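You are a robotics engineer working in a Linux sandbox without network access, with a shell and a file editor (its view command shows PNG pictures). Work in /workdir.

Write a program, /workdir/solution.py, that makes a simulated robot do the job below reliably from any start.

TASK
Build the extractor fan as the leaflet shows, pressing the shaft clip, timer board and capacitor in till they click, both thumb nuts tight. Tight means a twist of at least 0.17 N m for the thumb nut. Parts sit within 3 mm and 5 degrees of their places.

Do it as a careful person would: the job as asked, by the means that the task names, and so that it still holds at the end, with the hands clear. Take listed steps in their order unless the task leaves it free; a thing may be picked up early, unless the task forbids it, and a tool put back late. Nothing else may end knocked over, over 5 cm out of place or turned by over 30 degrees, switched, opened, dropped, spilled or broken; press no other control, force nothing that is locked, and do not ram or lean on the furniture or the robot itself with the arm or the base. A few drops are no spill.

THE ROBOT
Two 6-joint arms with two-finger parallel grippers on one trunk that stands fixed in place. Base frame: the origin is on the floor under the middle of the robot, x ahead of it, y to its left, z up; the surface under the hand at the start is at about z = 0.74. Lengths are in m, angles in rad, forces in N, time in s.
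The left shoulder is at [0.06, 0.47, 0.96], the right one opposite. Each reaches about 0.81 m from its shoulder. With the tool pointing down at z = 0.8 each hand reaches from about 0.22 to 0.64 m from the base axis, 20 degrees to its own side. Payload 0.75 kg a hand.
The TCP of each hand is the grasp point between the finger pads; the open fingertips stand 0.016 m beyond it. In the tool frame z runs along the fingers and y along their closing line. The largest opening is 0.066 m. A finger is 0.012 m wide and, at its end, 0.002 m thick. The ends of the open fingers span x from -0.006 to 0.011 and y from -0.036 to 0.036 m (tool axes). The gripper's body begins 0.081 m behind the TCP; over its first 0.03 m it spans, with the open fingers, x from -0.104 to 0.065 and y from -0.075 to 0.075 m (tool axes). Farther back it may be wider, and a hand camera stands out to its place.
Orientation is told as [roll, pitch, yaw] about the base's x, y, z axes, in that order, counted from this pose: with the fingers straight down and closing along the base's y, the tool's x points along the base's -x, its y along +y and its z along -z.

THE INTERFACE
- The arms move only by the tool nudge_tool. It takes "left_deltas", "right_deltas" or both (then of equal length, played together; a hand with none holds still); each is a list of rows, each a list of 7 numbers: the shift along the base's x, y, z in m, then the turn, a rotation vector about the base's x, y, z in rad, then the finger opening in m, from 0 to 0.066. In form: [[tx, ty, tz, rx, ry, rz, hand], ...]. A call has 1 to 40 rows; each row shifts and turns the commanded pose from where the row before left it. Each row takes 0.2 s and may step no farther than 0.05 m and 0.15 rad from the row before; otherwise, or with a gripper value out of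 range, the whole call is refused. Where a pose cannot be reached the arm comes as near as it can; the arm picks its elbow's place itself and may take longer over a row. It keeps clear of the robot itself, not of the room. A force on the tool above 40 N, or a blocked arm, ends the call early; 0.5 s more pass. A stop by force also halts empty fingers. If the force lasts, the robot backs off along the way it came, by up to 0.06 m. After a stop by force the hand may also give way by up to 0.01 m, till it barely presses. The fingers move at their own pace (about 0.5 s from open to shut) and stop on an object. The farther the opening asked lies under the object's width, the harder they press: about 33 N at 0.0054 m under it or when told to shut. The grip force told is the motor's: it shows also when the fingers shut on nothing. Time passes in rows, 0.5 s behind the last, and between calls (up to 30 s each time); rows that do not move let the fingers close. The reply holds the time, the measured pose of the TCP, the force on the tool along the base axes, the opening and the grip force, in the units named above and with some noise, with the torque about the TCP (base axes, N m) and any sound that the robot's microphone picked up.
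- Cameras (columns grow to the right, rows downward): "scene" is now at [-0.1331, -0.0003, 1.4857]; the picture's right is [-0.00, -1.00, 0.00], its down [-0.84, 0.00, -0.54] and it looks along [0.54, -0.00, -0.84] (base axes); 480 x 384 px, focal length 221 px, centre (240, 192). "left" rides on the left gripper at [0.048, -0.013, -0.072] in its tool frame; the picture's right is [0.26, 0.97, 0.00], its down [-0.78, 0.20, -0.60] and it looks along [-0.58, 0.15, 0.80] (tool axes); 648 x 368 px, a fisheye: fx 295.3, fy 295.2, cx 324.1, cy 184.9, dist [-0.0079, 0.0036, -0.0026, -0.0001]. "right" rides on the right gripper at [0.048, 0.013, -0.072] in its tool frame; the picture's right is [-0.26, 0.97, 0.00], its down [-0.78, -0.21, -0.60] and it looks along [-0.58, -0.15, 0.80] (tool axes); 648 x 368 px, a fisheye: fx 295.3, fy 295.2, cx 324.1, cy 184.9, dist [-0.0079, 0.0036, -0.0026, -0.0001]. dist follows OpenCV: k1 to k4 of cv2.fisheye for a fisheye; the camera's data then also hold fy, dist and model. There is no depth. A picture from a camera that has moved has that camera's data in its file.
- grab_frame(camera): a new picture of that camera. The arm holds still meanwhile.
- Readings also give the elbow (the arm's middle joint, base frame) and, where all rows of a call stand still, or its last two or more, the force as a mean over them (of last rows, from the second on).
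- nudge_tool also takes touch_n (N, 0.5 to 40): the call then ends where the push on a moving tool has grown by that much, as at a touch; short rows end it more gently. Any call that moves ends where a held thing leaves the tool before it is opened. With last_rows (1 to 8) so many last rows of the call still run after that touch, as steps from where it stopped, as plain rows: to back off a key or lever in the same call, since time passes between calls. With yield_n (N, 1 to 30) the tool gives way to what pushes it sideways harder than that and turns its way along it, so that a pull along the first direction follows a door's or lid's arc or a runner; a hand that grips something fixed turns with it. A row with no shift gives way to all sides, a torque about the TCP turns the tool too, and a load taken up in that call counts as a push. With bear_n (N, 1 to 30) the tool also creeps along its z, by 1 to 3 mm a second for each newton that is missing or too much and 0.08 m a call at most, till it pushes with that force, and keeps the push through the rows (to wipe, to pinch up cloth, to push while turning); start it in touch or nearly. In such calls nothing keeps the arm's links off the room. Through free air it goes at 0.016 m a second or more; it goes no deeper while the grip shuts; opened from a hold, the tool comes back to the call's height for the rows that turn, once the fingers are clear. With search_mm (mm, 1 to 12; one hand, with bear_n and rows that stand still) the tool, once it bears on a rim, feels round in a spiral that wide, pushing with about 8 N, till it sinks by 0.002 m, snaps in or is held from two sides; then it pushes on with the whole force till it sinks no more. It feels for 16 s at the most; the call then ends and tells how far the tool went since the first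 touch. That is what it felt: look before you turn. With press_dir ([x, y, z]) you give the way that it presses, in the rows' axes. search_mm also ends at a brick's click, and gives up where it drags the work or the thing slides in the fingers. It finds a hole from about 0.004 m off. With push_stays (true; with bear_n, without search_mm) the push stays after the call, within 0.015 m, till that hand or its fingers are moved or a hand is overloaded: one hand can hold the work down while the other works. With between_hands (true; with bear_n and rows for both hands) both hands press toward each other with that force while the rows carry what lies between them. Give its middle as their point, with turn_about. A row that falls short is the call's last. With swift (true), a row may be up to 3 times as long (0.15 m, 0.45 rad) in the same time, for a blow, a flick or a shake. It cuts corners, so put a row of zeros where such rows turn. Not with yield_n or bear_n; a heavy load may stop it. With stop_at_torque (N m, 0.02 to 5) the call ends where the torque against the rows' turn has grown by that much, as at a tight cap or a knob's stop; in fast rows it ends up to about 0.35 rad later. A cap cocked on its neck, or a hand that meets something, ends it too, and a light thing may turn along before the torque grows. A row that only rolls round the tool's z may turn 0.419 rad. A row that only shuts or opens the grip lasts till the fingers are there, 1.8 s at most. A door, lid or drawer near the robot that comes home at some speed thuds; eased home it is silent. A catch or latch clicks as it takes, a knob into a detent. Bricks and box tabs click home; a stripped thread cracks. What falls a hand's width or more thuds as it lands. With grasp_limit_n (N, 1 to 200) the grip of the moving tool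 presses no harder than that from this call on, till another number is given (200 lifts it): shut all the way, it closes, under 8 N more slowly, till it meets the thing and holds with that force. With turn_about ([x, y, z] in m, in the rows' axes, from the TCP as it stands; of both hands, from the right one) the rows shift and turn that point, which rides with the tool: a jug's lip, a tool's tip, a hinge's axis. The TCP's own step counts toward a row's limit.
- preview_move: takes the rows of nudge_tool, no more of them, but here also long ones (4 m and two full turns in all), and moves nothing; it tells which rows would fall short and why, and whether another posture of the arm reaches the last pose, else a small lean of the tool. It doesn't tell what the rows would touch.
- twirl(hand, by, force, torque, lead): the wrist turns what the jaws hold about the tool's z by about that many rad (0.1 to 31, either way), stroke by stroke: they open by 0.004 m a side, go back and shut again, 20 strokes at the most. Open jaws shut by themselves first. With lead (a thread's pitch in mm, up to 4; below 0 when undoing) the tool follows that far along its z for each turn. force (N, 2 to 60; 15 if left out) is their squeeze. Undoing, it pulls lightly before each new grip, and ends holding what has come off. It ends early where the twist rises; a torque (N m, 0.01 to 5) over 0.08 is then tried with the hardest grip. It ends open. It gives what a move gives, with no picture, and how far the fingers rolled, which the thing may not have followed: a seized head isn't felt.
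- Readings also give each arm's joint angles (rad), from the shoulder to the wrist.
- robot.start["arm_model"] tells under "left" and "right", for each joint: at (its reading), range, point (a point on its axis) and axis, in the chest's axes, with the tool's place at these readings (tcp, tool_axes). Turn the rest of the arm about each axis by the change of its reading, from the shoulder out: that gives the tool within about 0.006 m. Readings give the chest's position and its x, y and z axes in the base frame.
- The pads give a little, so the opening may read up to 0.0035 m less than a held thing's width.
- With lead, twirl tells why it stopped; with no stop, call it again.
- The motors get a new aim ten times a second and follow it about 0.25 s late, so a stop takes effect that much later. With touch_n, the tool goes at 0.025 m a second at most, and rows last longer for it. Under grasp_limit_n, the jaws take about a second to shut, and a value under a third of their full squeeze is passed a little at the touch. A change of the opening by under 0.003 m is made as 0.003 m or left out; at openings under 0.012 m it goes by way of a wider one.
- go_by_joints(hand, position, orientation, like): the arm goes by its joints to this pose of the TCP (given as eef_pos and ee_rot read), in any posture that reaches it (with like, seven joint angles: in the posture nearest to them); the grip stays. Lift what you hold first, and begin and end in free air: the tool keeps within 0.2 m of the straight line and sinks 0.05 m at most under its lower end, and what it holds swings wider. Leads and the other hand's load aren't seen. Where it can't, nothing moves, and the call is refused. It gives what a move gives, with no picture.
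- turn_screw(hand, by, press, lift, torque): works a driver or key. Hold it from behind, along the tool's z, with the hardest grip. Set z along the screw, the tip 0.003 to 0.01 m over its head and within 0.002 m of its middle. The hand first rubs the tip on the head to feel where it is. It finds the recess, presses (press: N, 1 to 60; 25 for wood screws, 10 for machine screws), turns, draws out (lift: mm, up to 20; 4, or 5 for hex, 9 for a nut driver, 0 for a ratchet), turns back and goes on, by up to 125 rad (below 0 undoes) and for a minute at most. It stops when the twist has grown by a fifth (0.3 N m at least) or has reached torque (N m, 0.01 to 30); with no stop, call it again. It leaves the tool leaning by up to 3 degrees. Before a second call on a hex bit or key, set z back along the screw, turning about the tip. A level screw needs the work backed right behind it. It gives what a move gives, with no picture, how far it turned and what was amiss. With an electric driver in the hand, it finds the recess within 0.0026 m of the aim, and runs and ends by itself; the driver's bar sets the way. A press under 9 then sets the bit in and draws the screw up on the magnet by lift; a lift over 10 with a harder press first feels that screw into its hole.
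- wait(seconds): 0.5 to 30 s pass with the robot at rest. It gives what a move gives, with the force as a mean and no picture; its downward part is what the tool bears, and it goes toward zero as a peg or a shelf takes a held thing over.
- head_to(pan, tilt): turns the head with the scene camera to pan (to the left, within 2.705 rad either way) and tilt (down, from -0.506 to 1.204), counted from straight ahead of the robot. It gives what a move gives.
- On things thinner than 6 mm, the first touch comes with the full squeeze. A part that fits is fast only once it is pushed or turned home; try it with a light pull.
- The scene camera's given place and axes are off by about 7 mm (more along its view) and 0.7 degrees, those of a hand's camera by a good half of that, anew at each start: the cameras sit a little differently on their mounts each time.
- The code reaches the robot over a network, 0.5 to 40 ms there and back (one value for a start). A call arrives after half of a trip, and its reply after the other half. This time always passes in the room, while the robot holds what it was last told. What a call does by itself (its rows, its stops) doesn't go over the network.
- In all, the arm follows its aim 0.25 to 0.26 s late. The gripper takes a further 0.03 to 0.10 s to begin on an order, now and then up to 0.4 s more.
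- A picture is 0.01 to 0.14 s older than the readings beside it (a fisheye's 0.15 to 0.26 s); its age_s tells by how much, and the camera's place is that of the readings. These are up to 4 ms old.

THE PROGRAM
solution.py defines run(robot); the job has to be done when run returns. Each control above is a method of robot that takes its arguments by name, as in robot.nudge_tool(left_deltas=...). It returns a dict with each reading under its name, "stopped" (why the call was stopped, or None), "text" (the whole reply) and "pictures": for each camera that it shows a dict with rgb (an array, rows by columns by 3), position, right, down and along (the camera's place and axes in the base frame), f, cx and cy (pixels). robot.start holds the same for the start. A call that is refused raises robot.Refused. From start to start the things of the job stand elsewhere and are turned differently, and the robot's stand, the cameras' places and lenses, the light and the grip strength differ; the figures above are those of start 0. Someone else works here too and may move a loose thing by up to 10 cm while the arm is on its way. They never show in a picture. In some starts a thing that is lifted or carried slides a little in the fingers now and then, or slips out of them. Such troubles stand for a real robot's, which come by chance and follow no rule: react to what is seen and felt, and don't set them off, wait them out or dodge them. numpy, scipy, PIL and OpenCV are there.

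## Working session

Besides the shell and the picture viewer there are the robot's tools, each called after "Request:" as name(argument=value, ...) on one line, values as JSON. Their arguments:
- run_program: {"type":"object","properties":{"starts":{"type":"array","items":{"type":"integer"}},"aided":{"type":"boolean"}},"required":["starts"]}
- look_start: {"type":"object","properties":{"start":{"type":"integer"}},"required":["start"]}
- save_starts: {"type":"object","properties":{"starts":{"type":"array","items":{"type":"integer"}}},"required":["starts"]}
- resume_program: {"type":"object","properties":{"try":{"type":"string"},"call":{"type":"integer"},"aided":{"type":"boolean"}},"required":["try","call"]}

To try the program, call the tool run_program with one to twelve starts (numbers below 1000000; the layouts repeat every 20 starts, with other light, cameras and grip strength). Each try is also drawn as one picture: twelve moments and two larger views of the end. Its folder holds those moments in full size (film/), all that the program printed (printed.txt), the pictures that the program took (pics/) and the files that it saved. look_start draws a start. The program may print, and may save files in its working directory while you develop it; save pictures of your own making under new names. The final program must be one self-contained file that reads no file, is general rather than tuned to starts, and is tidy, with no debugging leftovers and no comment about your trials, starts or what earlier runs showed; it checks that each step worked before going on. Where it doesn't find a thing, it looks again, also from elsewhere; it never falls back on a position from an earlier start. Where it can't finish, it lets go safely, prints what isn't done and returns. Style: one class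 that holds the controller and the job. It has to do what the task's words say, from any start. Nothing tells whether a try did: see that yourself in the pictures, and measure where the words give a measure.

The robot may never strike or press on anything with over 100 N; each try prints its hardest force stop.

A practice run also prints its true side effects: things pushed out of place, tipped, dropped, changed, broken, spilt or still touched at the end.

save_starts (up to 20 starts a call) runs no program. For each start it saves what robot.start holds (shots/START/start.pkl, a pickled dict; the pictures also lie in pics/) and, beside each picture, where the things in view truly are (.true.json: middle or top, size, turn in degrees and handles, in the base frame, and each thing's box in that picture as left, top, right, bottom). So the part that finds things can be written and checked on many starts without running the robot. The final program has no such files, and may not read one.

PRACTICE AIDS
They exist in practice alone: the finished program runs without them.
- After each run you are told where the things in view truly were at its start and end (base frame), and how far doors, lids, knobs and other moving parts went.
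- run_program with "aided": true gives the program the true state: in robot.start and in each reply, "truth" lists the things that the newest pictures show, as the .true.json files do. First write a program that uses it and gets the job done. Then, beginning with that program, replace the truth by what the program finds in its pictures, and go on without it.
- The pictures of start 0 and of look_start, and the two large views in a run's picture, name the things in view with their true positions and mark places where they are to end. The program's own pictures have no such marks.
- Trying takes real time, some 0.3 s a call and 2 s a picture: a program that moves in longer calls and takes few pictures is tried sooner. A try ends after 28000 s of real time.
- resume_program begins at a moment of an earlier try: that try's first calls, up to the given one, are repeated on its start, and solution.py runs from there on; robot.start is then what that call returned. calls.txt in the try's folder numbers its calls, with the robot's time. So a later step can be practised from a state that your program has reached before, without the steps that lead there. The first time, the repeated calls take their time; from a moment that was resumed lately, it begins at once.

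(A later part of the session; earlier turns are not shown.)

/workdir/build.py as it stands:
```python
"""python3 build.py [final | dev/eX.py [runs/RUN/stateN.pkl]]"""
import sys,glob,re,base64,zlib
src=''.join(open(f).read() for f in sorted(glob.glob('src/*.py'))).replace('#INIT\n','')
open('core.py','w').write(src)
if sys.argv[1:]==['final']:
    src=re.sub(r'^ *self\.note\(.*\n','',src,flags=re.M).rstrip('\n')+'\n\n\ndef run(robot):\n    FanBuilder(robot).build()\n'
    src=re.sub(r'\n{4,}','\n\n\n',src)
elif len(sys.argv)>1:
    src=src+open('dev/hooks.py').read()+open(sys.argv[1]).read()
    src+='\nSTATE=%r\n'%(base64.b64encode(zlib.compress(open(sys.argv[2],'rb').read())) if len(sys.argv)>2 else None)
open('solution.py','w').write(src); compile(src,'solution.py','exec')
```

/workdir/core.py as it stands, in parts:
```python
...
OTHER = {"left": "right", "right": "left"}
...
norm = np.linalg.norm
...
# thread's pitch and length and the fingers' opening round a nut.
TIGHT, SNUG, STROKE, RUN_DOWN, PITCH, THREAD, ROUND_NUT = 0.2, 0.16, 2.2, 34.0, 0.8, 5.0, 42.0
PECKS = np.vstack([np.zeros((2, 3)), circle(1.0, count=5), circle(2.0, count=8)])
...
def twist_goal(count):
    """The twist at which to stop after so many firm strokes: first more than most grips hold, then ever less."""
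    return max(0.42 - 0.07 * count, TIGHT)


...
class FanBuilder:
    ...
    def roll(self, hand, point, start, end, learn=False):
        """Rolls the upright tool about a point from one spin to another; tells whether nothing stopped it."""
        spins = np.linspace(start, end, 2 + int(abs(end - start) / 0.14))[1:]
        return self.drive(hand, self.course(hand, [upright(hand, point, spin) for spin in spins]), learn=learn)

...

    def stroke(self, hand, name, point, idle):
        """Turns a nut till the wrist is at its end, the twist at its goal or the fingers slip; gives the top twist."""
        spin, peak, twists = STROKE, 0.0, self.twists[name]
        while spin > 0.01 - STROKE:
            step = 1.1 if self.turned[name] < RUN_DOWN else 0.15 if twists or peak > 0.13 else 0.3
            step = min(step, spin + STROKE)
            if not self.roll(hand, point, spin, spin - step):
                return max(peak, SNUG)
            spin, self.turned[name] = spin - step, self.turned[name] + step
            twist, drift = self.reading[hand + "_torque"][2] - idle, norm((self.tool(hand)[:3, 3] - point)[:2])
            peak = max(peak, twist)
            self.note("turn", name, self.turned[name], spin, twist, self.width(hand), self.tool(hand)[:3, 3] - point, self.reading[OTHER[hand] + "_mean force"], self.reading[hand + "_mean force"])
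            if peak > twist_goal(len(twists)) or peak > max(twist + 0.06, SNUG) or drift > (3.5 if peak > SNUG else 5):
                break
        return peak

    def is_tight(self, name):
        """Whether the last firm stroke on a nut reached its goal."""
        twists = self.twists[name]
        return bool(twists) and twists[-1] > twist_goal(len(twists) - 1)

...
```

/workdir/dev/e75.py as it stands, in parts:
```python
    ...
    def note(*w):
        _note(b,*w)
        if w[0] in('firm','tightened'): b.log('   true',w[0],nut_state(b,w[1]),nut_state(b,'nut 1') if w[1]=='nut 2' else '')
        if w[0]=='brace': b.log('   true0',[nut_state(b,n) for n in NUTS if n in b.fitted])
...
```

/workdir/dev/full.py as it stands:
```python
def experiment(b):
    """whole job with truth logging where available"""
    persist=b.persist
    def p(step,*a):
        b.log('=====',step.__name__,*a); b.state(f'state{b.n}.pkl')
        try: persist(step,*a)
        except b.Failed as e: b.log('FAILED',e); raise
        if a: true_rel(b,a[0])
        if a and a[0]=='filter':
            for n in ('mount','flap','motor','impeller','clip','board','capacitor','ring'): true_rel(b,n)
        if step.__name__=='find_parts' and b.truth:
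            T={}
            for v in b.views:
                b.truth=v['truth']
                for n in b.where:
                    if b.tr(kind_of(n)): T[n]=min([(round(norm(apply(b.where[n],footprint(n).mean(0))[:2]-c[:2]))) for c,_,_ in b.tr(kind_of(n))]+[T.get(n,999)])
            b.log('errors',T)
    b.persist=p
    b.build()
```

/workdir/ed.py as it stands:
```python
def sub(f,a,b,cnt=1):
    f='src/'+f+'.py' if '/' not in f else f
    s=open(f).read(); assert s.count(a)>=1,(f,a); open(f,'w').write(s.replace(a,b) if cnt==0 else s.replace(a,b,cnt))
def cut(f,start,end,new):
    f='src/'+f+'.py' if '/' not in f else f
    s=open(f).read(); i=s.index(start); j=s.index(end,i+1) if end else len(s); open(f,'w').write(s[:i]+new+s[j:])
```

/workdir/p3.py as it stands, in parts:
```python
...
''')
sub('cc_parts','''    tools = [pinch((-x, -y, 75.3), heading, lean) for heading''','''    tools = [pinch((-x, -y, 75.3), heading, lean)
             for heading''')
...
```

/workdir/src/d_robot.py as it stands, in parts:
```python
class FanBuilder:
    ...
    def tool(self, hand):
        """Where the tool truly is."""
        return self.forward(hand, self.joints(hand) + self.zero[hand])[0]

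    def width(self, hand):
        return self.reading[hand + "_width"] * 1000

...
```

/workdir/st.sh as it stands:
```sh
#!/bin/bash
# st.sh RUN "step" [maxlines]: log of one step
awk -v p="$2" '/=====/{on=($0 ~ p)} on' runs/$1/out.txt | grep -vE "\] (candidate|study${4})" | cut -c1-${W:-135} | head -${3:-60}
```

```bash
cd /workdir && cat > ch1.py <<'EOF'
from ed import *
cut('f_job','    def stroke(self','    def is_tight(self','''    def stroke(self, hand, name, point, idle):
        """Turns a nut till the wrist is at its end, the twist at its goal or the fingers slip; gives the top twist."""
        spin, peak, twists = STROKE, 0.0, self.twists[name]
        while spin > 0.01 - STROKE:
            step = min(1.1 if self.turned[name] < RUN_DOWN else 0.15 if twists or peak > 0.12 else 0.3, spin + STROKE)
            if not self.roll(hand, point, spin, spin - step) or self.width(hand) < 20.3:
                return SNUG
            spin, self.turned[name] = spin - step, self.turned[name] + step
            twist, drift = self.reading[hand + "_torque"][2] - idle, norm((self.tool(hand)[:3, 3] - point)[:2])
            peak = max(peak, twist)
            self.note("turn", name, self.turned[name], spin, twist, self.width(hand), self.tool(hand)[:3, 3] - point, self.reading[OTHER[hand] + "_mean force"], self.reading[hand + "_mean force"])
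            if peak > twist_goal(len(twists)) or peak > max(twist + 0.08, SNUG) or drift > (3.5 if peak > SNUG else 5):
                break
        return peak

''')
sub('f_job','return SNUG\n','return max(peak, SNUG)\n')
sub('cc_parts','= 0.2, 0.16,','= 0.2, 0.15,')
sub('cc_parts','return max(0.42 - 0.07 * count, TIGHT)','return TIGHT + 0.22 * 0.6 ** count')
EOF
PYTHONPATH=. python3 ch1.py; python3 build.py dev/full.py
```

```text
(no output)
```

Request:
run_program(starts=[1007,1011,1012,1013,1016,1017,1018,1019,1028,1030,1034,1025], aided=true)

```text
start 1007: the program ran to its end; ended at 1790 s after 1054 calls; force stops 0; side effects: none; picture: runs/056_start1007/film.png
truly, at the start (base frame, m): fan housing middle [0.61, 0.189, 0.782], turned -110.0 degrees; draught flap middle [0.462, -0.09, 0.781], turned -70.0 degrees; rubber motor mount middle [0.42, 0.261, 0.748], turned 81.0 degrees; fan motor middle [0.406, 0.34, 0.763], turned -106.0 degrees; blue impeller middle [0.468, 0.553, 0.75], turned -145.0 degrees; grey inlet ring middle [0.656, 0.543, 0.747], turned 96.0 degrees; round lint filter middle [0.553, -0.336, 0.747], turned -32.0 degrees; grille cover middle [0.696, -0.098, 0.76], turned -63.0 degrees; red shaft clip middle [0.423, 0.063, 0.746], turned -35.0 degrees; timer board middle [0.501, -0.076, 0.779], turned -160.0 degrees; capacitor middle [0.539, -0.214, 0.752], turned -1.0 degrees; thumb nut middle [0.592, 0.377, 0.747], turned -145.0 degrees; thumb nut middle [0.481, 0.446, 0.747], turned -125.0 degrees; small slotted holder middle [0.483, -0.082, 0.756], turned -70.0 degrees
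truly, at the end (base frame, m): fan housing middle [0.323, -0.032, 0.782], turned -103.0 degrees; grey inlet ring middle [0.317, -0.008, 0.797], turned 38.0 degrees; round lint filter middle [0.317, -0.007, 0.8], turned 26.0 degrees; grille cover middle [0.312, -0.029, 0.806], turned 77.0 degrees; timer board middle [0.264, -0.086, 0.775], turned -103.0 degrees; capacitor middle [0.324, -0.094, 0.771], turned 17.0 degrees; thumb nut middle [0.27, 0.057, 0.819], turned 62.0 degrees; thumb nut middle [0.354, -0.116, 0.819], turned 71.0 degrees
The fan is built.

start 1011: the program ran to its end; ended at 705 s after 401 calls; force stops 0; side effects: wf clip is still touched; picture: runs/056_start1011/film.png
truly, at the start (base frame, m): fan housing middle [0.517, 0.221, 0.782], turned 15.0 degrees; draught flap middle [0.413, -0.159, 0.781], turned -96.0 degrees; rubber motor mount middle [0.284, -0.043, 0.748], turned -161.0 degrees; fan motor middle [0.335, 0.144, 0.763], turned 82.0 degrees; blue impeller middle [0.32, 0.239, 0.75], turned -100.0 degrees; grey inlet ring middle [0.303, 0.423, 0.747], turned -72.0 degrees; round lint filter middle [0.331, -0.239, 0.747], turned -49.0 degrees; grille cover middle [0.602, -0.212, 0.76], turned -95.0 degrees; red shaft clip middle [0.49, 0.034, 0.746], turned -142.0 degrees; timer board middle [0.454, -0.163, 0.779], turned 174.0 degrees; capacitor middle [0.641, -0.027, 0.752], turned 98.0 degrees; thumb nut middle [0.521, 0.362, 0.747], turned 23.0 degrees; thumb nut middle [0.549, 0.487, 0.747], turned 101.0 degrees; small slotted holder middle [0.435, -0.161, 0.756], turned -96.0 degrees
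truly, at the end (base frame, m): fan housing middle [0.344, -0.016, 0.782], turned -164.0 degrees; draught flap middle [0.405, -0.054, 0.775], turned -164.0 degrees; fan motor middle [0.362, 0.001, 0.767], turned 69.0 degrees; blue impeller middle [0.362, 0.001, 0.776], turned -129.0 degrees; grey inlet ring middle [0.303, 0.423, 0.747], turned -72.0 degrees; round lint filter middle [0.331, -0.239, 0.747], turned -49.0 degrees; grille cover middle [0.602, -0.212, 0.76], turned -95.0 degrees; red shaft clip middle [0.408, 0.062, 0.842], turned -137.0 degrees; capacitor middle [0.641, -0.027, 0.752], turned 98.0 degrees; small slotted holder middle [0.437, -0.161, 0.756], turned -95.0 degrees; leaflet middle [0.824, -0.037, 0.873], turned -84.0 degrees
Stopped: the arm did not get through. Not done: fitting the clip, fitting the board, fitting the capacitor, fitting the ring, fitting the filter, fitting the cover, fitting the nut 1, fitting the nut 2, getting both nuts tight.
The left hand could not withdraw: the arm did not get through

start 1012: the program ran to its end; ended at 1975 s after 1143 calls; force stops 0; side effects: none; picture: runs/056_start1012/film.png
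truly, at the start (base frame, m): fan housing middle [0.374, 0.075, 0.782], turned 102.0 degrees; draught flap middle [0.365, -0.104, 0.781], turned -87.0 degrees; rubber motor mount middle [0.471, 0.27, 0.748], turned -172.0 degrees; fan motor middle [0.522, 0.168, 0.763], turned -161.0 degrees; blue impeller middle [0.355, 0.378, 0.75], turned 155.0 degrees; grey inlet ring middle [0.578, 0.362, 0.747], turned -7.0 degrees; round lint filter middle [0.338, -0.283, 0.747], turned -129.0 degrees; grille cover middle [0.51, -0.273, 0.76], turned -75.0 degrees; red shaft clip middle [0.543, -0.004, 0.746], turned -178.0 degrees; timer board middle [0.406, -0.102, 0.779], turned -177.0 degrees; capacitor middle [0.571, -0.113, 0.752], turned 86.0 degrees; thumb nut middle [0.408, 0.234, 0.747], turned -38.0 degrees; thumb nut middle [0.609, 0.159, 0.747], turned 51.0 degrees; small slotted holder middle [0.388, -0.103, 0.756], turned -87.0 degrees
truly, at the end (base frame, m): fan housing middle [0.309, 0.046, 0.782], turned -165.0 degrees; grey inlet ring middle [0.328, 0.064, 0.797], turned -52.0 degrees; round lint filter middle [0.329, 0.064, 0.8], turned 167.0 degrees; grille cover middle [0.306, 0.058, 0.806], turned 16.0 degrees; timer board middle [0.234, 0.073, 0.775], turned -164.0 degrees; capacitor middle [0.255, 0.016, 0.771], turned -151.0 degrees; thumb nut middle [0.362, 0.135, 0.819], turned -158.0 degrees; thumb nut middle [0.25, -0.02, 0.819], turned -17.0 degrees
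The fan is built.

start 1013: the program ran to its end; ended at 2076 s after 1206 calls; force stops 0; side effects: none; picture: runs/056_start1013/film.png
truly, at the start (base frame, m): fan housing middle [0.593, 0.096, 0.782], turned -7.0 degrees; draught flap middle [0.344, -0.101, 0.781], turned -82.0 degrees; rubber motor mount middle [0.618, 0.541, 0.748], turned -59.0 degrees; fan motor middle [0.271, 0.271, 0.763], turned 174.0 degrees; blue impeller middle [0.348, 0.18, 0.75], turned -89.0 degrees; grey inlet ring middle [0.606, 0.361, 0.747], turned 68.0 degrees; round lint filter middle [0.399, -0.255, 0.747], turned -125.0 degrees; grille cover middle [0.615, -0.214, 0.76], turned 94.0 degrees; red shaft clip middle [0.475, -0.048, 0.746], turned -25.0 degrees; timer board middle [0.385, -0.095, 0.779], turned -172.0 degrees; capacitor middle [0.335, 0.082, 0.752], turned -154.0 degrees; thumb nut middle [0.555, 0.252, 0.747], turned -101.0 degrees; thumb nut middle [0.491, 0.35, 0.747], turned -21.0 degrees; small slotted holder middle [0.367, -0.098, 0.756], turned -82.0 degrees
truly, at the end (base frame, m): fan housing middle [0.308, 0.034, 0.782], turned 9.0 degrees; grey inlet ring middle [0.288, 0.02, 0.797], turned 17.0 degrees; round lint filter middle [0.288, 0.02, 0.8], turned -86.0 degrees; grille cover middle [0.309, 0.022, 0.806], turned -171.0 degrees; timer board middle [0.38, 0.0, 0.775], turned 9.0 degrees; thumb nut middle [0.374, 0.094, 0.819], turned -138.0 degrees; thumb nut middle [0.245, -0.048, 0.819], turned -173.0 degrees
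The fan is built.

start 1016: the program ran to its end; ended at 2006 s after 1178 calls; force stops 0; side effects: none; picture: runs/056_start1016/film.png
truly, at the start (base frame, m): fan housing middle [0.354, 0.134, 0.782], turned 88.0 degrees; draught flap middle [0.433, -0.056, 0.781], turned -101.0 degrees; rubber motor mount middle [0.323, -0.045, 0.748], turned 155.0 degrees; fan motor middle [0.358, 0.362, 0.763], turned -85.0 degrees; blue impeller middle [0.345, 0.48, 0.75], turned 0.0 degrees; grey inlet ring middle [0.503, 0.365, 0.747], turned -22.0 degrees; round lint filter middle [0.468, -0.245, 0.747], turned 0.0 degrees; grille cover middle [0.609, -0.123, 0.76], turned 88.0 degrees; red shaft clip middle [0.579, 0.484, 0.746], turned 155.0 degrees; timer board middle [0.474, -0.064, 0.779], turned 169.0 degrees; capacitor middle [0.503, 0.101, 0.752], turned 170.0 degrees; thumb nut middle [0.514, 0.248, 0.747], turned 5.0 degrees; small slotted holder middle [0.456, -0.061, 0.756], turned -101.0 degrees
truly, at the end (base frame, m): fan housing middle [0.341, 0.085, 0.782], turned -115.0 degrees; grey inlet ring middle [0.34, 0.11, 0.797], turned -63.0 degrees; round lint filter middle [0.34, 0.11, 0.8], turned -72.0 degrees; grille cover middle [0.331, 0.091, 0.806], turned 65.0 degrees; timer board middle [0.271, 0.046, 0.775], turned -115.0 degrees; capacitor middle [0.328, 0.025, 0.771], turned -29.0 degrees; thumb nut middle [0.352, -0.003, 0.819], turned -50.0 degrees; thumb nut middle [0.308, 0.184, 0.819], turned -70.0 degrees
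The fan is built.

start 1017: the program ran to its end; ended at 1264 s after 714 calls; force stops 0; side effects: none; picture: runs/056_start1017/film.png
truly, at the start (base frame, m): fan housing middle [0.392, 0.028, 0.782], turned -178.0 degrees; draught flap middle [0.436, -0.19, 0.781], turned -90.0 degrees; rubber motor mount middle [0.639, 0.146, 0.748], turned -142.0 degrees; fan motor middle [0.531, 0.002, 0.763], turned 146.0 degrees; blue impeller middle [0.412, 0.196, 0.75], turned 67.0 degrees; grey inlet ring middle [0.739, 0.34, 0.747], turned -62.0 degrees; round lint filter middle [0.364, -0.426, 0.747], turned 33.0 degrees; grille cover middle [0.627, -0.229, 0.76], turned 112.0 degrees; red shaft clip middle [0.342, 0.362, 0.746], turned 6.0 degrees; timer board middle [0.478, -0.19, 0.779], turned -180.0 degrees; capacitor middle [0.371, -0.289, 0.752], turned 141.0 degrees; thumb nut middle [0.575, 0.233, 0.747], turned 150.0 degrees; thumb nut middle [0.412, 0.393, 0.747], turned 3.0 degrees; small slotted holder middle [0.459, -0.19, 0.756], turned -90.0 degrees
truly, at the end (base frame, m): fan housing middle [0.389, 0.028, 0.782], turned -177.0 degrees; draught flap middle [0.44, -0.022, 0.775], turned -177.0 degrees; grey inlet ring middle [0.41, 0.04, 0.797], turned 153.0 degrees; grille cover middle [0.389, 0.04, 0.807], turned -177.0 degrees; thumb nut middle [0.412, 0.393, 0.747], turned 3.0 degrees; small slotted holder middle [0.456, -0.19, 0.756], turned -91.0 degrees
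Stopped: no hand gets at the cover or at its place. Not done: fitting the cover, fitting the nut 1, fitting the nut 2, getting both nuts tight.

start 1018: the program ran to its end; ended at 2107 s after 1287 calls; force stops 0; side effects: none; picture: runs/056_start1018/film.png
truly, at the start (base frame, m): fan housing middle [0.527, 0.113, 0.782], turned -90.0 degrees; draught flap middle [0.361, -0.102, 0.781], turned -65.0 degrees; rubber motor mount middle [0.279, 0.444, 0.748], turned -168.0 degrees; fan motor middle [0.576, 0.286, 0.763], turned 44.0 degrees; blue impeller middle [0.479, 0.315, 0.75], turned -141.0 degrees; grey inlet ring middle [0.692, 0.443, 0.747], turned -50.0 degrees; round lint filter middle [0.293, -0.282, 0.747], turned -23.0 degrees; grille cover middle [0.605, -0.231, 0.76], turned -177.0 degrees; red shaft clip middle [0.412, 0.004, 0.746], turned 76.0 degrees; timer board middle [0.398, -0.084, 0.779], turned -155.0 degrees; capacitor middle [0.601, -0.039, 0.752], turned -165.0 degrees; thumb nut middle [0.697, 0.162, 0.747], turned -121.0 degrees; thumb nut middle [0.355, 0.105, 0.747], turned 144.0 degrees; small slotted holder middle [0.381, -0.092, 0.756], turned -65.0 degrees
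truly, at the end (base frame, m): fan housing middle [0.323, 0.081, 0.782], turned -123.0 degrees; draught flap middle [0.394, 0.094, 0.775], turned -123.0 degrees; grey inlet ring middle [0.325, 0.106, 0.797], turned -112.0 degrees; round lint filter middle [0.326, 0.106, 0.8], turned -100.0 degrees; grille cover middle [0.314, 0.087, 0.806], turned -123.0 degrees; timer board middle [0.249, 0.05, 0.775], turned -123.0 degrees; capacitor middle [0.303, 0.023, 0.771], turned 99.0 degrees; thumb nut middle [0.323, -0.008, 0.819], turned 151.0 degrees; thumb nut middle [0.304, 0.183, 0.819], turned 65.0 degrees
The fan is built.

start 1019: the program ran to its end; ended at 2208 s after 1310 calls; force stops 0; side effects: none; picture: runs/056_start1019/film.png
truly, at the start (base frame, m): fan housing middle [0.372, 0.162, 0.782], turned -90.0 degrees; draught flap middle [0.444, -0.008, 0.781], turned -112.0 degrees; rubber motor mount middle [0.512, 0.319, 0.748], turned -121.0 degrees; fan motor middle [0.36, 0.441, 0.763], turned 145.0 degrees; blue impeller middle [0.647, 0.681, 0.75], turned -175.0 degrees; grey inlet ring middle [0.585, 0.484, 0.747], turned -3.0 degrees; round lint filter middle [0.599, -0.279, 0.747], turned 102.0 degrees; grille cover middle [0.696, -0.102, 0.76], turned -84.0 degrees; red shaft clip middle [0.496, 0.135, 0.746], turned -77.0 degrees; timer board middle [0.483, -0.024, 0.779], turned 158.0 degrees; capacitor middle [0.342, -0.109, 0.752], turned 19.0 degrees; thumb nut middle [0.428, 0.313, 0.747], turned -152.0 degrees; small slotted holder middle [0.466, -0.017, 0.756], turned -112.0 degrees
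truly, at the end (base frame, m): fan housing middle [0.318, 0.085, 0.782], turned -118.0 degrees; grey inlet ring middle [0.317, 0.109, 0.797], turned -73.0 degrees; round lint filter middle [0.316, 0.11, 0.8], turned 136.0 degrees; grille cover middle [0.308, 0.091, 0.806], turned -118.0 degrees; timer board middle [0.247, 0.049, 0.775], turned -118.0 degrees; capacitor middle [0.303, 0.025, 0.771], turned 56.0 degrees; thumb nut middle [0.29, 0.185, 0.819], turned 24.0 degrees; thumb nut middle [0.325, -0.004, 0.819], turned -165.0 degrees
The fan is built.

start 1028: the program ran to its end; ended at 2153 s after 1265 calls; force stops 0; side effects: none; picture: runs/056_start1028/film.png
truly, at the start (base frame, m): fan housing middle [0.401, 0.252, 0.782], turned -180.0 degrees; draught flap middle [0.321, 0.003, 0.781], turned -76.0 degrees; rubber motor mount middle [0.56, -0.009, 0.748], turned -149.0 degrees; fan motor middle [0.593, 0.333, 0.763], turned -105.0 degrees; blue impeller middle [0.342, 0.457, 0.75], turned 92.0 degrees; grey inlet ring middle [0.67, 0.49, 0.747], turned -176.0 degrees; round lint filter middle [0.361, -0.195, 0.747], turned -109.0 degrees; grille cover middle [0.608, -0.191, 0.76], turned -80.0 degrees; timer board middle [0.361, 0.013, 0.779], turned -166.0 degrees; capacitor middle [0.46, -0.103, 0.752], turned -54.0 degrees; thumb nut middle [0.443, 0.121, 0.747], turned 45.0 degrees; small slotted holder middle [0.343, 0.008, 0.756], turned -76.0 degrees
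truly, at the end (base frame, m): fan housing middle [0.279, 0.129, 0.782], turned 12.0 degrees; grey inlet ring middle [0.259, 0.114, 0.797], turned 105.0 degrees; round lint filter middle [0.259, 0.114, 0.8], turned -174.0 degrees; grille cover middle [0.281, 0.118, 0.806], turned 11.0 degrees; timer board middle [0.352, 0.098, 0.775], turned 11.0 degrees; thumb nut middle [0.22, 0.044, 0.819], turned 139.0 degrees; thumb nut middle [0.343, 0.192, 0.819], turned 55.0 degrees
The fan is built.

start 1030: the program ran to its end; ended at 1923 s after 1139 calls; force stops 0; side effects: none; picture: runs/056_start1030/film.png
truly, at the start (base frame, m): fan housing middle [0.593, 0.178, 0.782], turned 72.0 degrees; draught flap middle [0.379, -0.013, 0.781], turned -92.0 degrees; rubber motor mount middle [0.578, 0.478, 0.748], turned 37.0 degrees; fan motor middle [0.576, 0.379, 0.763], turned -115.0 degrees; blue impeller middle [0.471, 0.63, 0.75], turned 17.0 degrees; grey inlet ring middle [0.627, 0.599, 0.747], turned 113.0 degrees; round lint filter middle [0.353, -0.221, 0.747], turned -95.0 degrees; grille cover middle [0.635, -0.125, 0.76], turned 80.0 degrees; red shaft clip middle [0.695, 0.322, 0.746], turned 151.0 degrees; timer board middle [0.421, -0.014, 0.779], turned 178.0 degrees; capacitor middle [0.515, 0.019, 0.752], turned -168.0 degrees; thumb nut middle [0.217, 0.324, 0.747], turned -79.0 degrees; thumb nut middle [0.447, 0.277, 0.747], turned -147.0 degrees; small slotted holder middle [0.402, -0.013, 0.756], turned -92.0 degrees
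truly, at the end (base frame, m): fan housing middle [0.319, 0.137, 0.782], turned 26.0 degrees; grey inlet ring middle [0.304, 0.118, 0.797], turned 51.0 degrees; round lint filter middle [0.303, 0.118, 0.8], turned -161.0 degrees; grille cover middle [0.324, 0.127, 0.806], turned 27.0 degrees; thumb nut middle [0.284, 0.04, 0.819], turned -126.0 degrees; thumb nut middle [0.365, 0.214, 0.819], turned -174.0 degrees
The fan is built.

start 1034: the program ran to its end; ended at 2440 s after 1516 calls; force stops 0; side effects: none; picture: runs/056_start1034/film.png
truly, at the start (base frame, m): fan housing middle [0.418, 0.341, 0.782], turned 2.0 degrees; draught flap middle [0.55, 0.105, 0.781], turned -64.0 degrees; rubber motor mount middle [0.429, 0.166, 0.748], turned -155.0 degrees; fan motor middle [0.572, 0.331, 0.763], turned -138.0 degrees; blue impeller middle [0.319, 0.558, 0.75], turned 142.0 degrees; grey inlet ring middle [0.616, 0.454, 0.747], turned 144.0 degrees; round lint filter middle [0.389, -0.18, 0.747], turned -83.0 degrees; grille cover middle [0.565, -0.057, 0.76], turned -11.0 degrees; timer board middle [0.587, 0.123, 0.779], turned -154.0 degrees; capacitor middle [0.439, 0.082, 0.752], turned -126.0 degrees; thumb nut middle [0.481, 0.542, 0.747], turned -146.0 degrees; thumb nut middle [0.628, 0.24, 0.747], turned -106.0 degrees; small slotted holder middle [0.57, 0.115, 0.756], turned -64.0 degrees
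truly, at the end (base frame, m): fan housing middle [0.319, 0.043, 0.782], turned 78.0 degrees; grey inlet ring middle [0.325, 0.02, 0.797], turned 71.0 degrees; round lint filter middle [0.325, 0.021, 0.8], turned -81.0 degrees; grille cover middle [0.33, 0.04, 0.806], turned 78.0 degrees; thumb nut middle [0.373, -0.045, 0.819], turned 2.0 degrees; thumb nut middle [0.288, 0.127, 0.819], turned -178.0 degrees; yellow brush barrel middle [0.378, -0.842, 0.769], turned -90.0 degrees; blue brush barrel middle [0.378, -0.897, 0.769], turned -90.0 degrees
The fan is built.

start 1025: the program ran to its end; ended at 2019 s after 1160 calls; force stops 0; side effects: none; picture: runs/056_start1025/film.png
truly, at the start (base frame, m): fan housing middle [0.514, 0.131, 0.782], turned -83.0 degrees; draught flap middle [0.402, -0.097, 0.781], turned -110.0 degrees; rubber motor mount middle [0.67, 0.155, 0.748], turned 138.0 degrees; fan motor middle [0.421, 0.298, 0.763], turned -83.0 degrees; blue impeller middle [0.362, 0.473, 0.75], turned -32.0 degrees; grey inlet ring middle [0.691, 0.418, 0.747], turned 93.0 degrees; round lint filter middle [0.304, -0.238, 0.747], turned -105.0 degrees; grille cover middle [0.621, -0.087, 0.76], turned 95.0 degrees; red shaft clip middle [0.385, 0.099, 0.746], turned -160.0 degrees; timer board middle [0.441, -0.112, 0.779], turned 160.0 degrees; capacitor middle [0.44, -0.306, 0.752], turned 49.0 degrees; thumb nut middle [0.453, -0.012, 0.747], turned -68.0 degrees; thumb nut middle [0.672, 0.222, 0.747], turned -43.0 degrees; small slotted holder middle [0.424, -0.105, 0.756], turned -110.0 degrees
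truly, at the end (base frame, m): fan housing middle [0.323, 0.057, 0.782], turned -116.0 degrees; draught flap middle [0.392, 0.079, 0.775], turned -116.0 degrees; grey inlet ring middle [0.323, 0.083, 0.797], turned -6.0 degrees; round lint filter middle [0.323, 0.083, 0.8], turned 5.0 degrees; grille cover middle [0.312, 0.062, 0.806], turned 65.0 degrees; timer board middle [0.254, 0.018, 0.775], turned -115.0 degrees; capacitor middle [0.31, -0.003, 0.772], turned -91.0 degrees; thumb nut middle [0.291, 0.156, 0.819], turned -162.0 degrees; thumb nut middle [0.334, -0.031, 0.819], turned -106.0 degrees
The fan is built.
```

```bash
cd /workdir; W=230 ./st.sh 056_start1011 "install clip" 50; echo; W=200 ./st.sh 056_start1017 "install cover" 70
```

```text
[362 640s] ===== install clip
[362 640s] route clip left 1 2.29 [355.81   8.35 782.6 ] True
[364 643s] spot clip [-0.07 -0.11 -0.39] [-0.   -0.02  0.  ] found 38 match 0.93
[368 647s] spot clip [ 0.41  0.27 -0.24] [-0.   -0.01 -0.  ] found 39 match 0.95
[373 653s] grip clip 14.1 32.7 [-0.87 -0.39  0.53 -0.   -0.   -0.  ]
[375 655s] hold clip [-0.66  0.15 -0.62] [-0.01 -0.14  0.01] found 17 match 0.83 slid [-0.8   0.22 -0.4 ] [-0.03 -0.2   0.01] found 17 match 0.85
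[375 655s] inhand clip below tcp 12.59 tilt 0 0.33 err [0.   0.   0.01] w 14.1
[377 662s] hold clip [-0.39  0.45 -0.76] [-0.03 -0.09  0.01] found 21 match 0.98 slid [-0.06  0.39 -1.3 ] [-0.02 -1.27  0.01] found 22 match 0.98
[377 662s] inhand clip below tcp 13.11 tilt 1 1.31 err [-1.39  0.3   0.63] w 14.1
[377 662s] spot housing [-1.51  0.27 -2.86] [ 0.38  0.22 -0.12] found 166 match 0.84
[391 677s] hold clip [-0.48  0.26 -0.9 ] [-0.02 -0.08  0.01] found 19 match 0.94 slid [-0.18  0.17 -1.5 ] [-0.02 -0.61  0.01] found 20 match 0.95
[391 677s] inhand clip below tcp 13.47 tilt 0 0.42 err [ 0.65 -0.37  1.12] w 14.1
[391 677s] spot housing [-0.98  0.25  0.54] [ 0.1   0.1  -0.35] found 54 match 0.31
[391 677s] LOST housing
[394 689s] found again housing [ 0.81 -0.07  1.43]
[395 697s]   !! nudge_tool None ['left hand out of reach, approached as far as the arm can: row 19 (row 19: the arm would meet the other arm; short by 0.037 m and 0.052 rad)']
[396 698s]   !! nudge_tool None ['left hand out of reach, approached as far as the arm can: row 1 (row 1: the arm would meet the other arm; short by 0.021 m and 0.017 rad)']
[397 698s]   !! nudge_tool None ['left hand out of reach, approached as far as the arm can: row 1 (row 1: the arm would meet the other arm; short by 0.023 m and 0.017 rad)']
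[397 698s] FAILED the arm did not get through
[397 698s] STOP Traceback (most recent call last):
  File "solution.py", line 1988, in build
    self.persist(*step)
    ~~~~~~~~~~~~^^^^^^^
  File "solution.py", line 2093, in p
    try: persist(step,*a)
         ~~~~~~~^^^^^^^^^
  File "solution.py", line 1963, in persist
    return step(*arguments)
  File "solution.py", line 1839, in install
    hand = nearest_hand(self.where[name][:3, 3]) if name in self.fitted else self.put_in(name)
                                                                             ~~~~~~~~~~~^^^^^^
  File "solution.py", line 1828, in put_in
    tool = self.insert(hand, name)
  File "solution.py", line 1740, in insert
    self.travel(hand, within_reach(hand, target(max(entry + 24, 76 - point[2]))))
    ~~~~~~~~~~~^^^^^^^^^^^^^^^^^^^^^^^^^^^^^^^^^^^^^^^^^^^^^^^^^^^^^^^^^^^^^^^^^^
  File "solution.py", line 959, in travel
    raise self.Failed("the arm did not get through")
<run_path>.FanBuilder.Failed: the arm did not get through

[398 699s]   !! nudge_tool None ['left hand out of reach, approached as far as the arm can: row 1 (row 1: the arm would meet the other arm; short by 0.023 m and 0.017 rad)']
[399 700s]   !! nudge_tool None ['left hand out of reach, approached as far as the arm can: row 1 (row 1: the arm would meet the other arm; short by 0.023 m and 0.017 rad)']
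[400 700s]   !! nudge_tool None ['left hand out of reach, approached as far as the arm can: row 1 (row 1: the arm would meet the other arm; short by 0.023 m and 0.017 rad)']
[401 705s] cpu 108.63

[600 942s] ===== install cover
[600 942s] route cover right 36 2.65 [392.91  41.54 786.02] True
[602 945s] spot housing [-1.74 -1.47 -0.44] [-0.18  0.19  0.29] found 213 match 0.87
[604 949s] spot cover [-0.16 -0.24  0.38] [-0.18  0.03 -0.22] found 251 match 0.79
[608 953s] spot cover [0.07 0.06 0.03] [0.01 0.05 0.05] found 225 match 0.80
[614 961s] grip cover 34.2 25.3 [ 0.48  0.28  0.07 -0.   -0.    0.  ]
[616 963s] hold cover [ 0.4  -0.13 -0.43] [-0.16 -0.25 -0.09] found 177 match 0.76 slid [ 0.41 -0.12 -0.46] [-0.16 -0.29 -0.09] found 178 match 0.76
[616 963s] inhand cover below tcp 27.15 tilt 0 0.31 err [0.   0.   2.39] w 34.2
[618 969s] hold cover [ 0.36 -0.13 -0.37] [-0.09 -0.15 -0.04] found 176 match 0.75 slid [ 0.37 -0.13 -0.4 ] [-0.1  -0.16 -0.05] found 176 match 0.75
[618 969s] inhand cover below tcp 24.59 tilt 0 0.66 err [ 1.85  1.96 -0.22] w 34.2
[627 978s] hold cover [ 0.33 -0.12 -0.34] [-0.04 -0.12  0.01] found 173 match 0.74 slid [ 0.34 -0.12 -0.37] [-0.06 -0.13  0.  ] found 173 match 0.74
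[627 978s] inhand cover below tcp 25.3 tilt 0 0.22 err [2.17 1.84 0.46] w 34.2
[641 995s] lower [-0.49 -0.04 17.63] [-1.84, -3.75, 0.8]
[642 997s] lower [ 0.77  0.26 11.02] [-0.45, -1.01, -0.37]
[643 998s] lower [0.6  0.38 5.53] [-1.25, -2.16, -0.15]
[644 1000s] lower [1.51 0.86 5.73] [0.1, -0.18, -0.55]
[645 1002s] lower [1.62 1.06 5.72] [1.86, 1.64, -1.7]
[645 1002s] inserted cover [0. 0. 0.] 3.72
[646 1003s] bear 6.0 [ 0.2  -0.21  2.23] [1.97, 2.11, -0.62]
[647 1005s] bear 6 [0.42 0.08 1.92] [1.48, 1.67, -0.41]
[648 1006s] bear 6 [-0.11 -0.7   1.74] [0.14, 0.08, -0.65]
[649 1008s] pressed cover 5.15 False
[653 1012s] spot cover [-0.02 -0.39 -4.37] [-0.01 -0.24 -0.35] found 249 match 0.78
[653 1012s] spot cover [ 0.02  0.07 -0.21] [ 0.06 -0.17 -0.02] found 255 match 0.80
[653 1012s] seated cover [ 0.15 -0.45  4.94] 0.15
[655 1014s] spot cover [ 0.15 -0.09  0.65] [-0.01  0.28  0.07] found 281 match 0.80
[655 1014s] spot cover [ 0.06 -0.02  0.01] [0.07 0.19 0.05] found 282 match 0.80
[655 1014s] seated cover [ 0.16 -0.45  4.96] 0.3
[657 1018s] spot cover [-0.05  0.38 -1.04] [ 0.13 -0.19 -0.04] found 266 match 0.78
[657 1018s] spot cover [-0.06  0.18 -0.2 ] [ 0.33 -0.24 -0.06] found 272 match 0.79
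[657 1018s] seated cover [ 0.12 -0.75  4.75] 0.3
[659 1023s] spot cover [ 0.04 -0.8   0.24] [-0.16  0.05 -0.  ] found 273 match 0.79
[659 1023s] spot cover [-0.09 -0.02  0.2 ] [-0.15  0.13 -0.02] found 273 match 0.80
[659 1023s] seated cover [ 0.26 -0.68  4.95] 0.24
[659 1023s] NOT SEATED cover
[659 1023s] route cover left 56 1.5 [391.28  39.15 781.02] True
[662 1034s] spot housing [0. 0. 0.] [0. 0. 0.] found 0 match 0.00
[662 1034s] LOST housing
[680 1091s] found again housing [-13.83 -35.47   5.05]
[680 1091s] route cover left 70 1.62 [377.55   3.55 786.  ] True
[682 1126s] spot housing [-0.29 -0.14  0.01] [-0.    0.   -0.05] found 0 match 0.01
[682 1126s] LOST housing
[713 1232s] found again housing [415.37  70.36   0.37]
[713 1232s] FAILED no hand gets at the cover or at its place
[713 1232s] STOP Traceback (most recent call last):
  File "solution.py", line 1988, in build
    self.persist(*step)
    ~~~~~~~~~~~~^^^^^^^
  File "solution.py", line 2093, in p
    try: persist(step,*a)
         ~~~~~~~^^^^^^^^^
  File "solution.py", line 1963, in persist
    return step(*arguments)
  File "solution.py", line 1839, in install
    hand = nearest_hand(self.where[name][:3, 3]) if name in self.fitted else self.put_in(name)
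                                                                             ~~~~~~~~~~~^^^^^^
  File "solution.py", line 1827, in put_in
    hand = next((h for h in HANDS if self.held[h]), None) or self.bring(name, self.seat(name), True)
                                                             ~~~~~~~~~~^^^^^^^^^^^^^^^^^^^^^^^^^^^^^
  File "solution.py", line 1686, in bring
    hand, grip, place, final = self.route(name, goal, seated)
                               ~~~~~~~~~~^^^^^^^^^^^^^^^^^^^^
  File "solution.py", line 1334, in route
    raise self.Failed(f"no hand gets at the {name} or at its place")
<run_path>.FanBuilder.Failed: no hand gets at the cover or at its place

[714 1264s] cpu 417.71
```

```bash
cd /workdir && cat src/dd_survey.py
```

```text
    # ------------------------------------------------------------ finding things

    def vantage(self, hand, point, turn, lean, distance, floor=110):
        """The reachable tool pose that shows a point most nearly from the wished side, slope and distance."""
        choices = corners(turn * np.linspace(1, 0, 5), lean + np.arange(0, 1.05, 0.15), distance * 1.2 ** np.arange(6))
        choices = choices[np.argsort(norm((choices - (turn, lean, distance)) / (0.5, 0.25, 80), axis=1))]
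        tools = np.array([tool_at(point, bearing(hand, point) + side, slope)
                          @ pose((0.33 * far - 48, 0, 72 - 0.94 * far)) for side, slope, far in choices])
        heights, skin = widened(self.heights(), 20), np.vstack([finger_skin(OPEN)[::3], HAND_SKIN])
        for tool in tools[strain(hand, tools) < 2]:
            points = apply(tool, skin)
            if headroom(heights, points) > 25 and points[:, 2].min() > TABLE + floor:
                return tool
        return None

    def look_from(self, hand, tool):
        self.park(OTHER[hand])
        if not self.held[hand]:
            self.opening[hand] = OPEN
        self.travel(hand, tool)
        return self.look(hand)

    def survey(self, hand, turn=0.0):
        """Pictures of one side of the table."""
        side = 1 if hand == "left" else -1
        return [self.look_from(hand, within_reach(hand, tool_at((x, side * y, 1040), turn, lean)))
                for x, y, lean in SURVEY]

    def study_housing(self, hand, sides):
        """Calibrates an arm by looking at the housing from several sides."""
        been = []
        for turn, lean in sides:
            tool = self.vantage(hand, self.where["housing"][:3, 3] + (0, 0, 40), turn, lean, 210)
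            if tool is None or any(np.allclose(tool, other) for other in been):
                continue
            been.append(tool)
            rough = sum(s["hand"] == hand and s["stand"] == self.housing_moves for s in self.sightings) < 3
            sigma, tries = ((12, 12, 6, 3, 3, 4), 3000) if rough else ((3, 3, 3, 1, 1, 1), 600)
            self.sight_housing(self.look_from(hand, tool), sigma, tries)
            self.note("study", hand, turn, lean, len(self.sightings))

    def detect(self, views, name, slack=1.0):
        """Searches the pictures for a part, leaving out what is known; gives its place or None."""
        kind, masks = kind_of(name), []
        colour, filled, free, height = LOOKS[kind]
        lift = SEATS[name][0][2] if name in self.fitted else 0
        unknown = {name, "holder"} | (set(STANDING) if name in STANDING else set())
        unknown |= {"housing", *self.fitted} if name in ("housing", *self.fitted) else set()
        for view in views:
            masks.append(view["shown"].copy())
            for other, place in self.where.items():
                if other not in unknown:
                    masks[-1] &= ~silhouette(view, apply(place, footprint(other)))
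        best, best_merit, least = None, 0.0, 0.4 if len(views) <= 2 * len(SURVEY) else 0.32
        for spot, contrast in likely_spots(views, masks, colour, filled, free, height + lift):
            if contrast < best_merit / 2:
                break
            patch = spot + np.vstack([circle(filled), circle(filled / 2)])
            worth = [sample(mask.astype(np.float32), project(v["lens"], apply(inv(v["camera"]), patch))).mean()
                     - norm(spot - v["camera"][:3, 3]) / 1200 for v, mask in zip(views, masks)]
            chosen = [views[i] for i in np.argsort(worth)[::-1][:2] if worth[i] > max(max(worth) - 0.25, 0)]
            if not chosen:
                continue
            sigma = np.array([6 + filled / 12] * 2 + [1, 0.5, 0.5, 0]) * slack + (0, 0, 0, 0, 0, 12)
            places = rests(name, *spot[:2], name in self.tipped)[:7 if name in MARKS else None]
            fits = [self.match(chosen[0], name, raised(place, lift), sigma) for place in places]
            fits = [max(fits, key=lambda f: f["found"] * f["match"])]
            fits += [self.match(view, name, fits[0]["place"], sigma * (0.6, 0.6, 1, 1, 1, 0.2)) for view in chosen[1:]]
            match = np.mean([f["match"] for f in fits])
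            self.note("candidate", name, spot[:2], contrast, [round(float(f["match"]), 2) for f in fits])
            if fits[0]["match"] > least and match > least - 0.05 and match * contrast > best_merit:
                best, best_merit = fits[0]["place"], match * contrast
        return best

    def beside_board(self, views, name):
        """Searches the pictures for a part in the holder's other slot; gives its place or None."""
        if "board" not in self.where:
            return None
        board = self.where["board"]
        views = sorted(views, key=lambda view: norm(view["camera"][:3, 3] - board[:3, 3]))[:6]
        places = [flat(*apply(board, (side, 0, 0))[:2], yaw_of(board) + np.pi / 2, TABLE + 10) for side in (-47, 47)]
        best = max((self.match(view, name, place, (4, 4, 1, 0.5, 0.5, 3)) for place in places for view in views),
                   key=lambda found: found["found"] * found["match"])
        return best["place"] if best["match"] > 0.5 else None

    def shape(self, name):
        return (TIPPED_SHAPES if name in self.tipped else SHAPES)[kind_of(name)]

    def match(self, view, name, place, sigma, tries=600):
        axes = pose(apply(place, footprint(name).mean(0)))
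        return fit(view, self.shape(name), place, np.array(sigma, float), axes, self.blockers(view, name), tries)

    def face(self, views, name):
        """Turns a part's place round if its marked face shows on the other side; tells how sure that is."""
        turn, points, normal, weights = MARKS[name]
        evidence = 0.0
        for view in views:
            found = self.match(view, name, self.where[name], (5, 5, 1, 0.5, 0.5, 2))
            for sign, place in ((1, found["place"]), (-1, found["place"] @ turn)):
                sight = apply(inv(place), view["camera"][:3, 3]) - points.mean(0)
                pixels = project(view["lens"], apply(inv(view["camera"]) @ place, points))
                if found["match"] > 0.45 and sight @ normal > 0.33 * norm(sight) \
                        and in_sight(view, apply(place, points), self.blockers(view, name)).all():
                    colour = np.median(sample(view["tints"], pixels), 0)
                    marked = np.clip(np.r_[colour, place[2, :3] @ normal, 1] @ weights, -1, 1)
                    self.note("face", name, sign, marked, sight @ normal / norm(sight))
                    evidence += sign * marked
        if evidence < 0:
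            self.where[name] = self.where[name] @ turn
        return abs(evidence)

    def orient(self, views, name):
        """Makes sure which way round a part lies, looking at it from the side if the pictures leave a doubt."""
        views, point = list(views), apply(self.where[name], MARKS[name][1].mean(0))
        hand = nearest_hand(point)
        normal = self.where[name][:3, :3] @ MARKS[name][2]
        turn = wrap(2 * (np.arctan2(normal[1], normal[0]) - bearing(hand, point))) / 2
        for side, lean in ((turn, 0.35), (turn - np.copysign(np.pi, turn), 0.35), (turn, 0.6), (0, 0)):
            if self.face(views, name) > 1.4:
                return
            tool = self.vantage(hand, point, side, lean, 170)
            if tool is not None:
                views.append(self.look_from(hand, tool))
        self.face(views, name)

    def inspect(self, name):
        """Finds out how a part that may have tipped over is lying, by a close look from several sides."""
        point = apply(self.where[name], (0, 0, ROLLING[kind_of(name)][1] / 2))
        hand = nearest_hand(point)
        tools = [self.vantage(hand, point, turn, 0.2, 140, 50) for turn in (1.6, -1.6, 0)]
        views = [self.look_from(hand, tool) for tool in tools if tool is not None]
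        fits = [[self.match(view, name, place, (4, 4, 1, 0.3, 0.3, 8)) for view in views]
                for place in rests(name, *point[:2], True)]
        merits = [sum(found["found"] * found["match"] for found in each) for each in fits]
        best = [found for found in fits[np.argmax(merits)] if found["match"] > 0.4]
        self.note("inspect", name, np.round(merits), *fits[np.argmax(merits)])
        if not best:
            raise self.Lost(name)
        self.where[name] = best[-1]["place"]
        if tilt_of(self.where[name]) < 0.1:
            self.tipped.remove(name)

    def find_housing(self, views):
        """Finds the housing, not taking the cover for it, and calibrates the arms on it; tells whether that worked."""
        self.where, self.sightings = {}, []
        for name in ("cover", "housing"):
            place = self.detect(views, name, 3.0)
            if place is not None:
                self.put(name, flat(*place[:2, 3], yaw_of(place)))
        if "housing" in self.where:
            for hand in HANDS:
                self.study_housing(hand, SIDES)
            for view in views:
                self.sight_housing(self.locate_view(view), (3, 3, 3, 1, 1, 1), 600)
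            self.weed_sightings()
        self.where.pop("cover", None)
        return len(self.sightings) > 5

    def find_parts(self):
        """Looks the table over till it has found every part."""
        views, calibrated = [], False
        for turn in (0.0, 0.7, -0.7):
            views += self.survey("left", turn) + self.survey("right", turn)
            calibrated = calibrated or self.find_housing(views)
            for name in PARTS if calibrated else ():
                for finder in (self.beside_board, self.detect)[name != "flap":]:
                    place = None if name in self.where else finder([self.locate_view(view) for view in views], name)
                    if place is not None:
                        self.put(name, place)
            if all(name in self.where for name in PARTS):
                break
        else:
            raise self.Failed("not found: " + ", ".join(name for name in PARTS if name not in self.where))
        self.place_holder()
        for name in MARKS:
            self.orient(views, name)
        for name in SEATS:
            point = apply(self.where[name], footprint(name).mean(0))
            hand = nearest_hand(point)
            tool = self.vantage(hand, point, 0, 0, 170) if span(hand, point) > 700 else None
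            if tool is not None:
                self.spot(self.look_from(hand, tool), name, (8, 8, 1, 0.3, 0.3, 5))

    def place_holder(self):
        """The holder lies between the flap and the board, which stand in it."""
        flap, board = self.where["flap"][:2, 3], self.where["board"][:2, 3]
        yaw = np.arctan2(*(board - flap)[::-1]) - np.pi / 2
        self.where["holder"] = flat(*(flap + board) / 2, yaw)
        if abs(wrap(yaw_of(self.where["flap"]) - yaw)) > np.pi / 2:
            self.where["flap"] = self.where["flap"] @ pose(turn=(0, 0, np.pi))

    def shift_holder(self, name, last):
        """Takes it that the holder, with what else stands in it, went along with a part that was moved."""
        turn = wrap(2 * (yaw_of(self.where[name]) - yaw_of(last))) / 2
        change = flat(*self.where[name][:2, 3], turn) @ inv(flat(*last[:2, 3]))
        for other in {"holder", *STANDING} - {name, *self.fitted}:
            self.where[other] = change @ self.where[other]

    def search(self, point):
        """Takes more and more pictures: first round about a point, then all over the table."""
        hand, views = nearest_hand(point), []
        for turn in (0, 0.9, -0.9):
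            tool = self.vantage(hand, point, turn, 0, 300)
            if tool is not None:
                views.append(self.look_from(hand, tool))
                yield views
        for each in (hand, OTHER[hand]):
            views += self.survey(each)
            yield views

    def find_again(self, name):
        """Looks for a thing that is not where it was; the closed fan is known by its cover."""
        sought = "cover" if name == "housing" and "cover" in self.fitted else name
        last = self.where[sought]
        for views in self.search(np.r_[apply(last, footprint(sought).mean(0))[:2], TABLE]):
            place = self.detect(views, sought, 2.0 if name == "housing" else 1.0)
            if place is None:
                continue
            self.note("found again", name, place[:3, 3] - last[:3, 3])
            if sought != name:
                cover = max(equivalents(sought, place), key=lambda p: p[:3, 0] @ last[:3, 0])
                place = cover @ inv(last) @ self.where[name]
            self.put(name, flat(*place[:2, 3], yaw_of(place)) if name == "housing" else place)
            if name in MARKS:
                self.orient(views, name)
            if name in STANDING and norm((last - self.where["holder"])[:2, 3]) < 40:
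                self.shift_holder(name, last)
            return
        raise self.Failed(f"the {name} can't be found")
```

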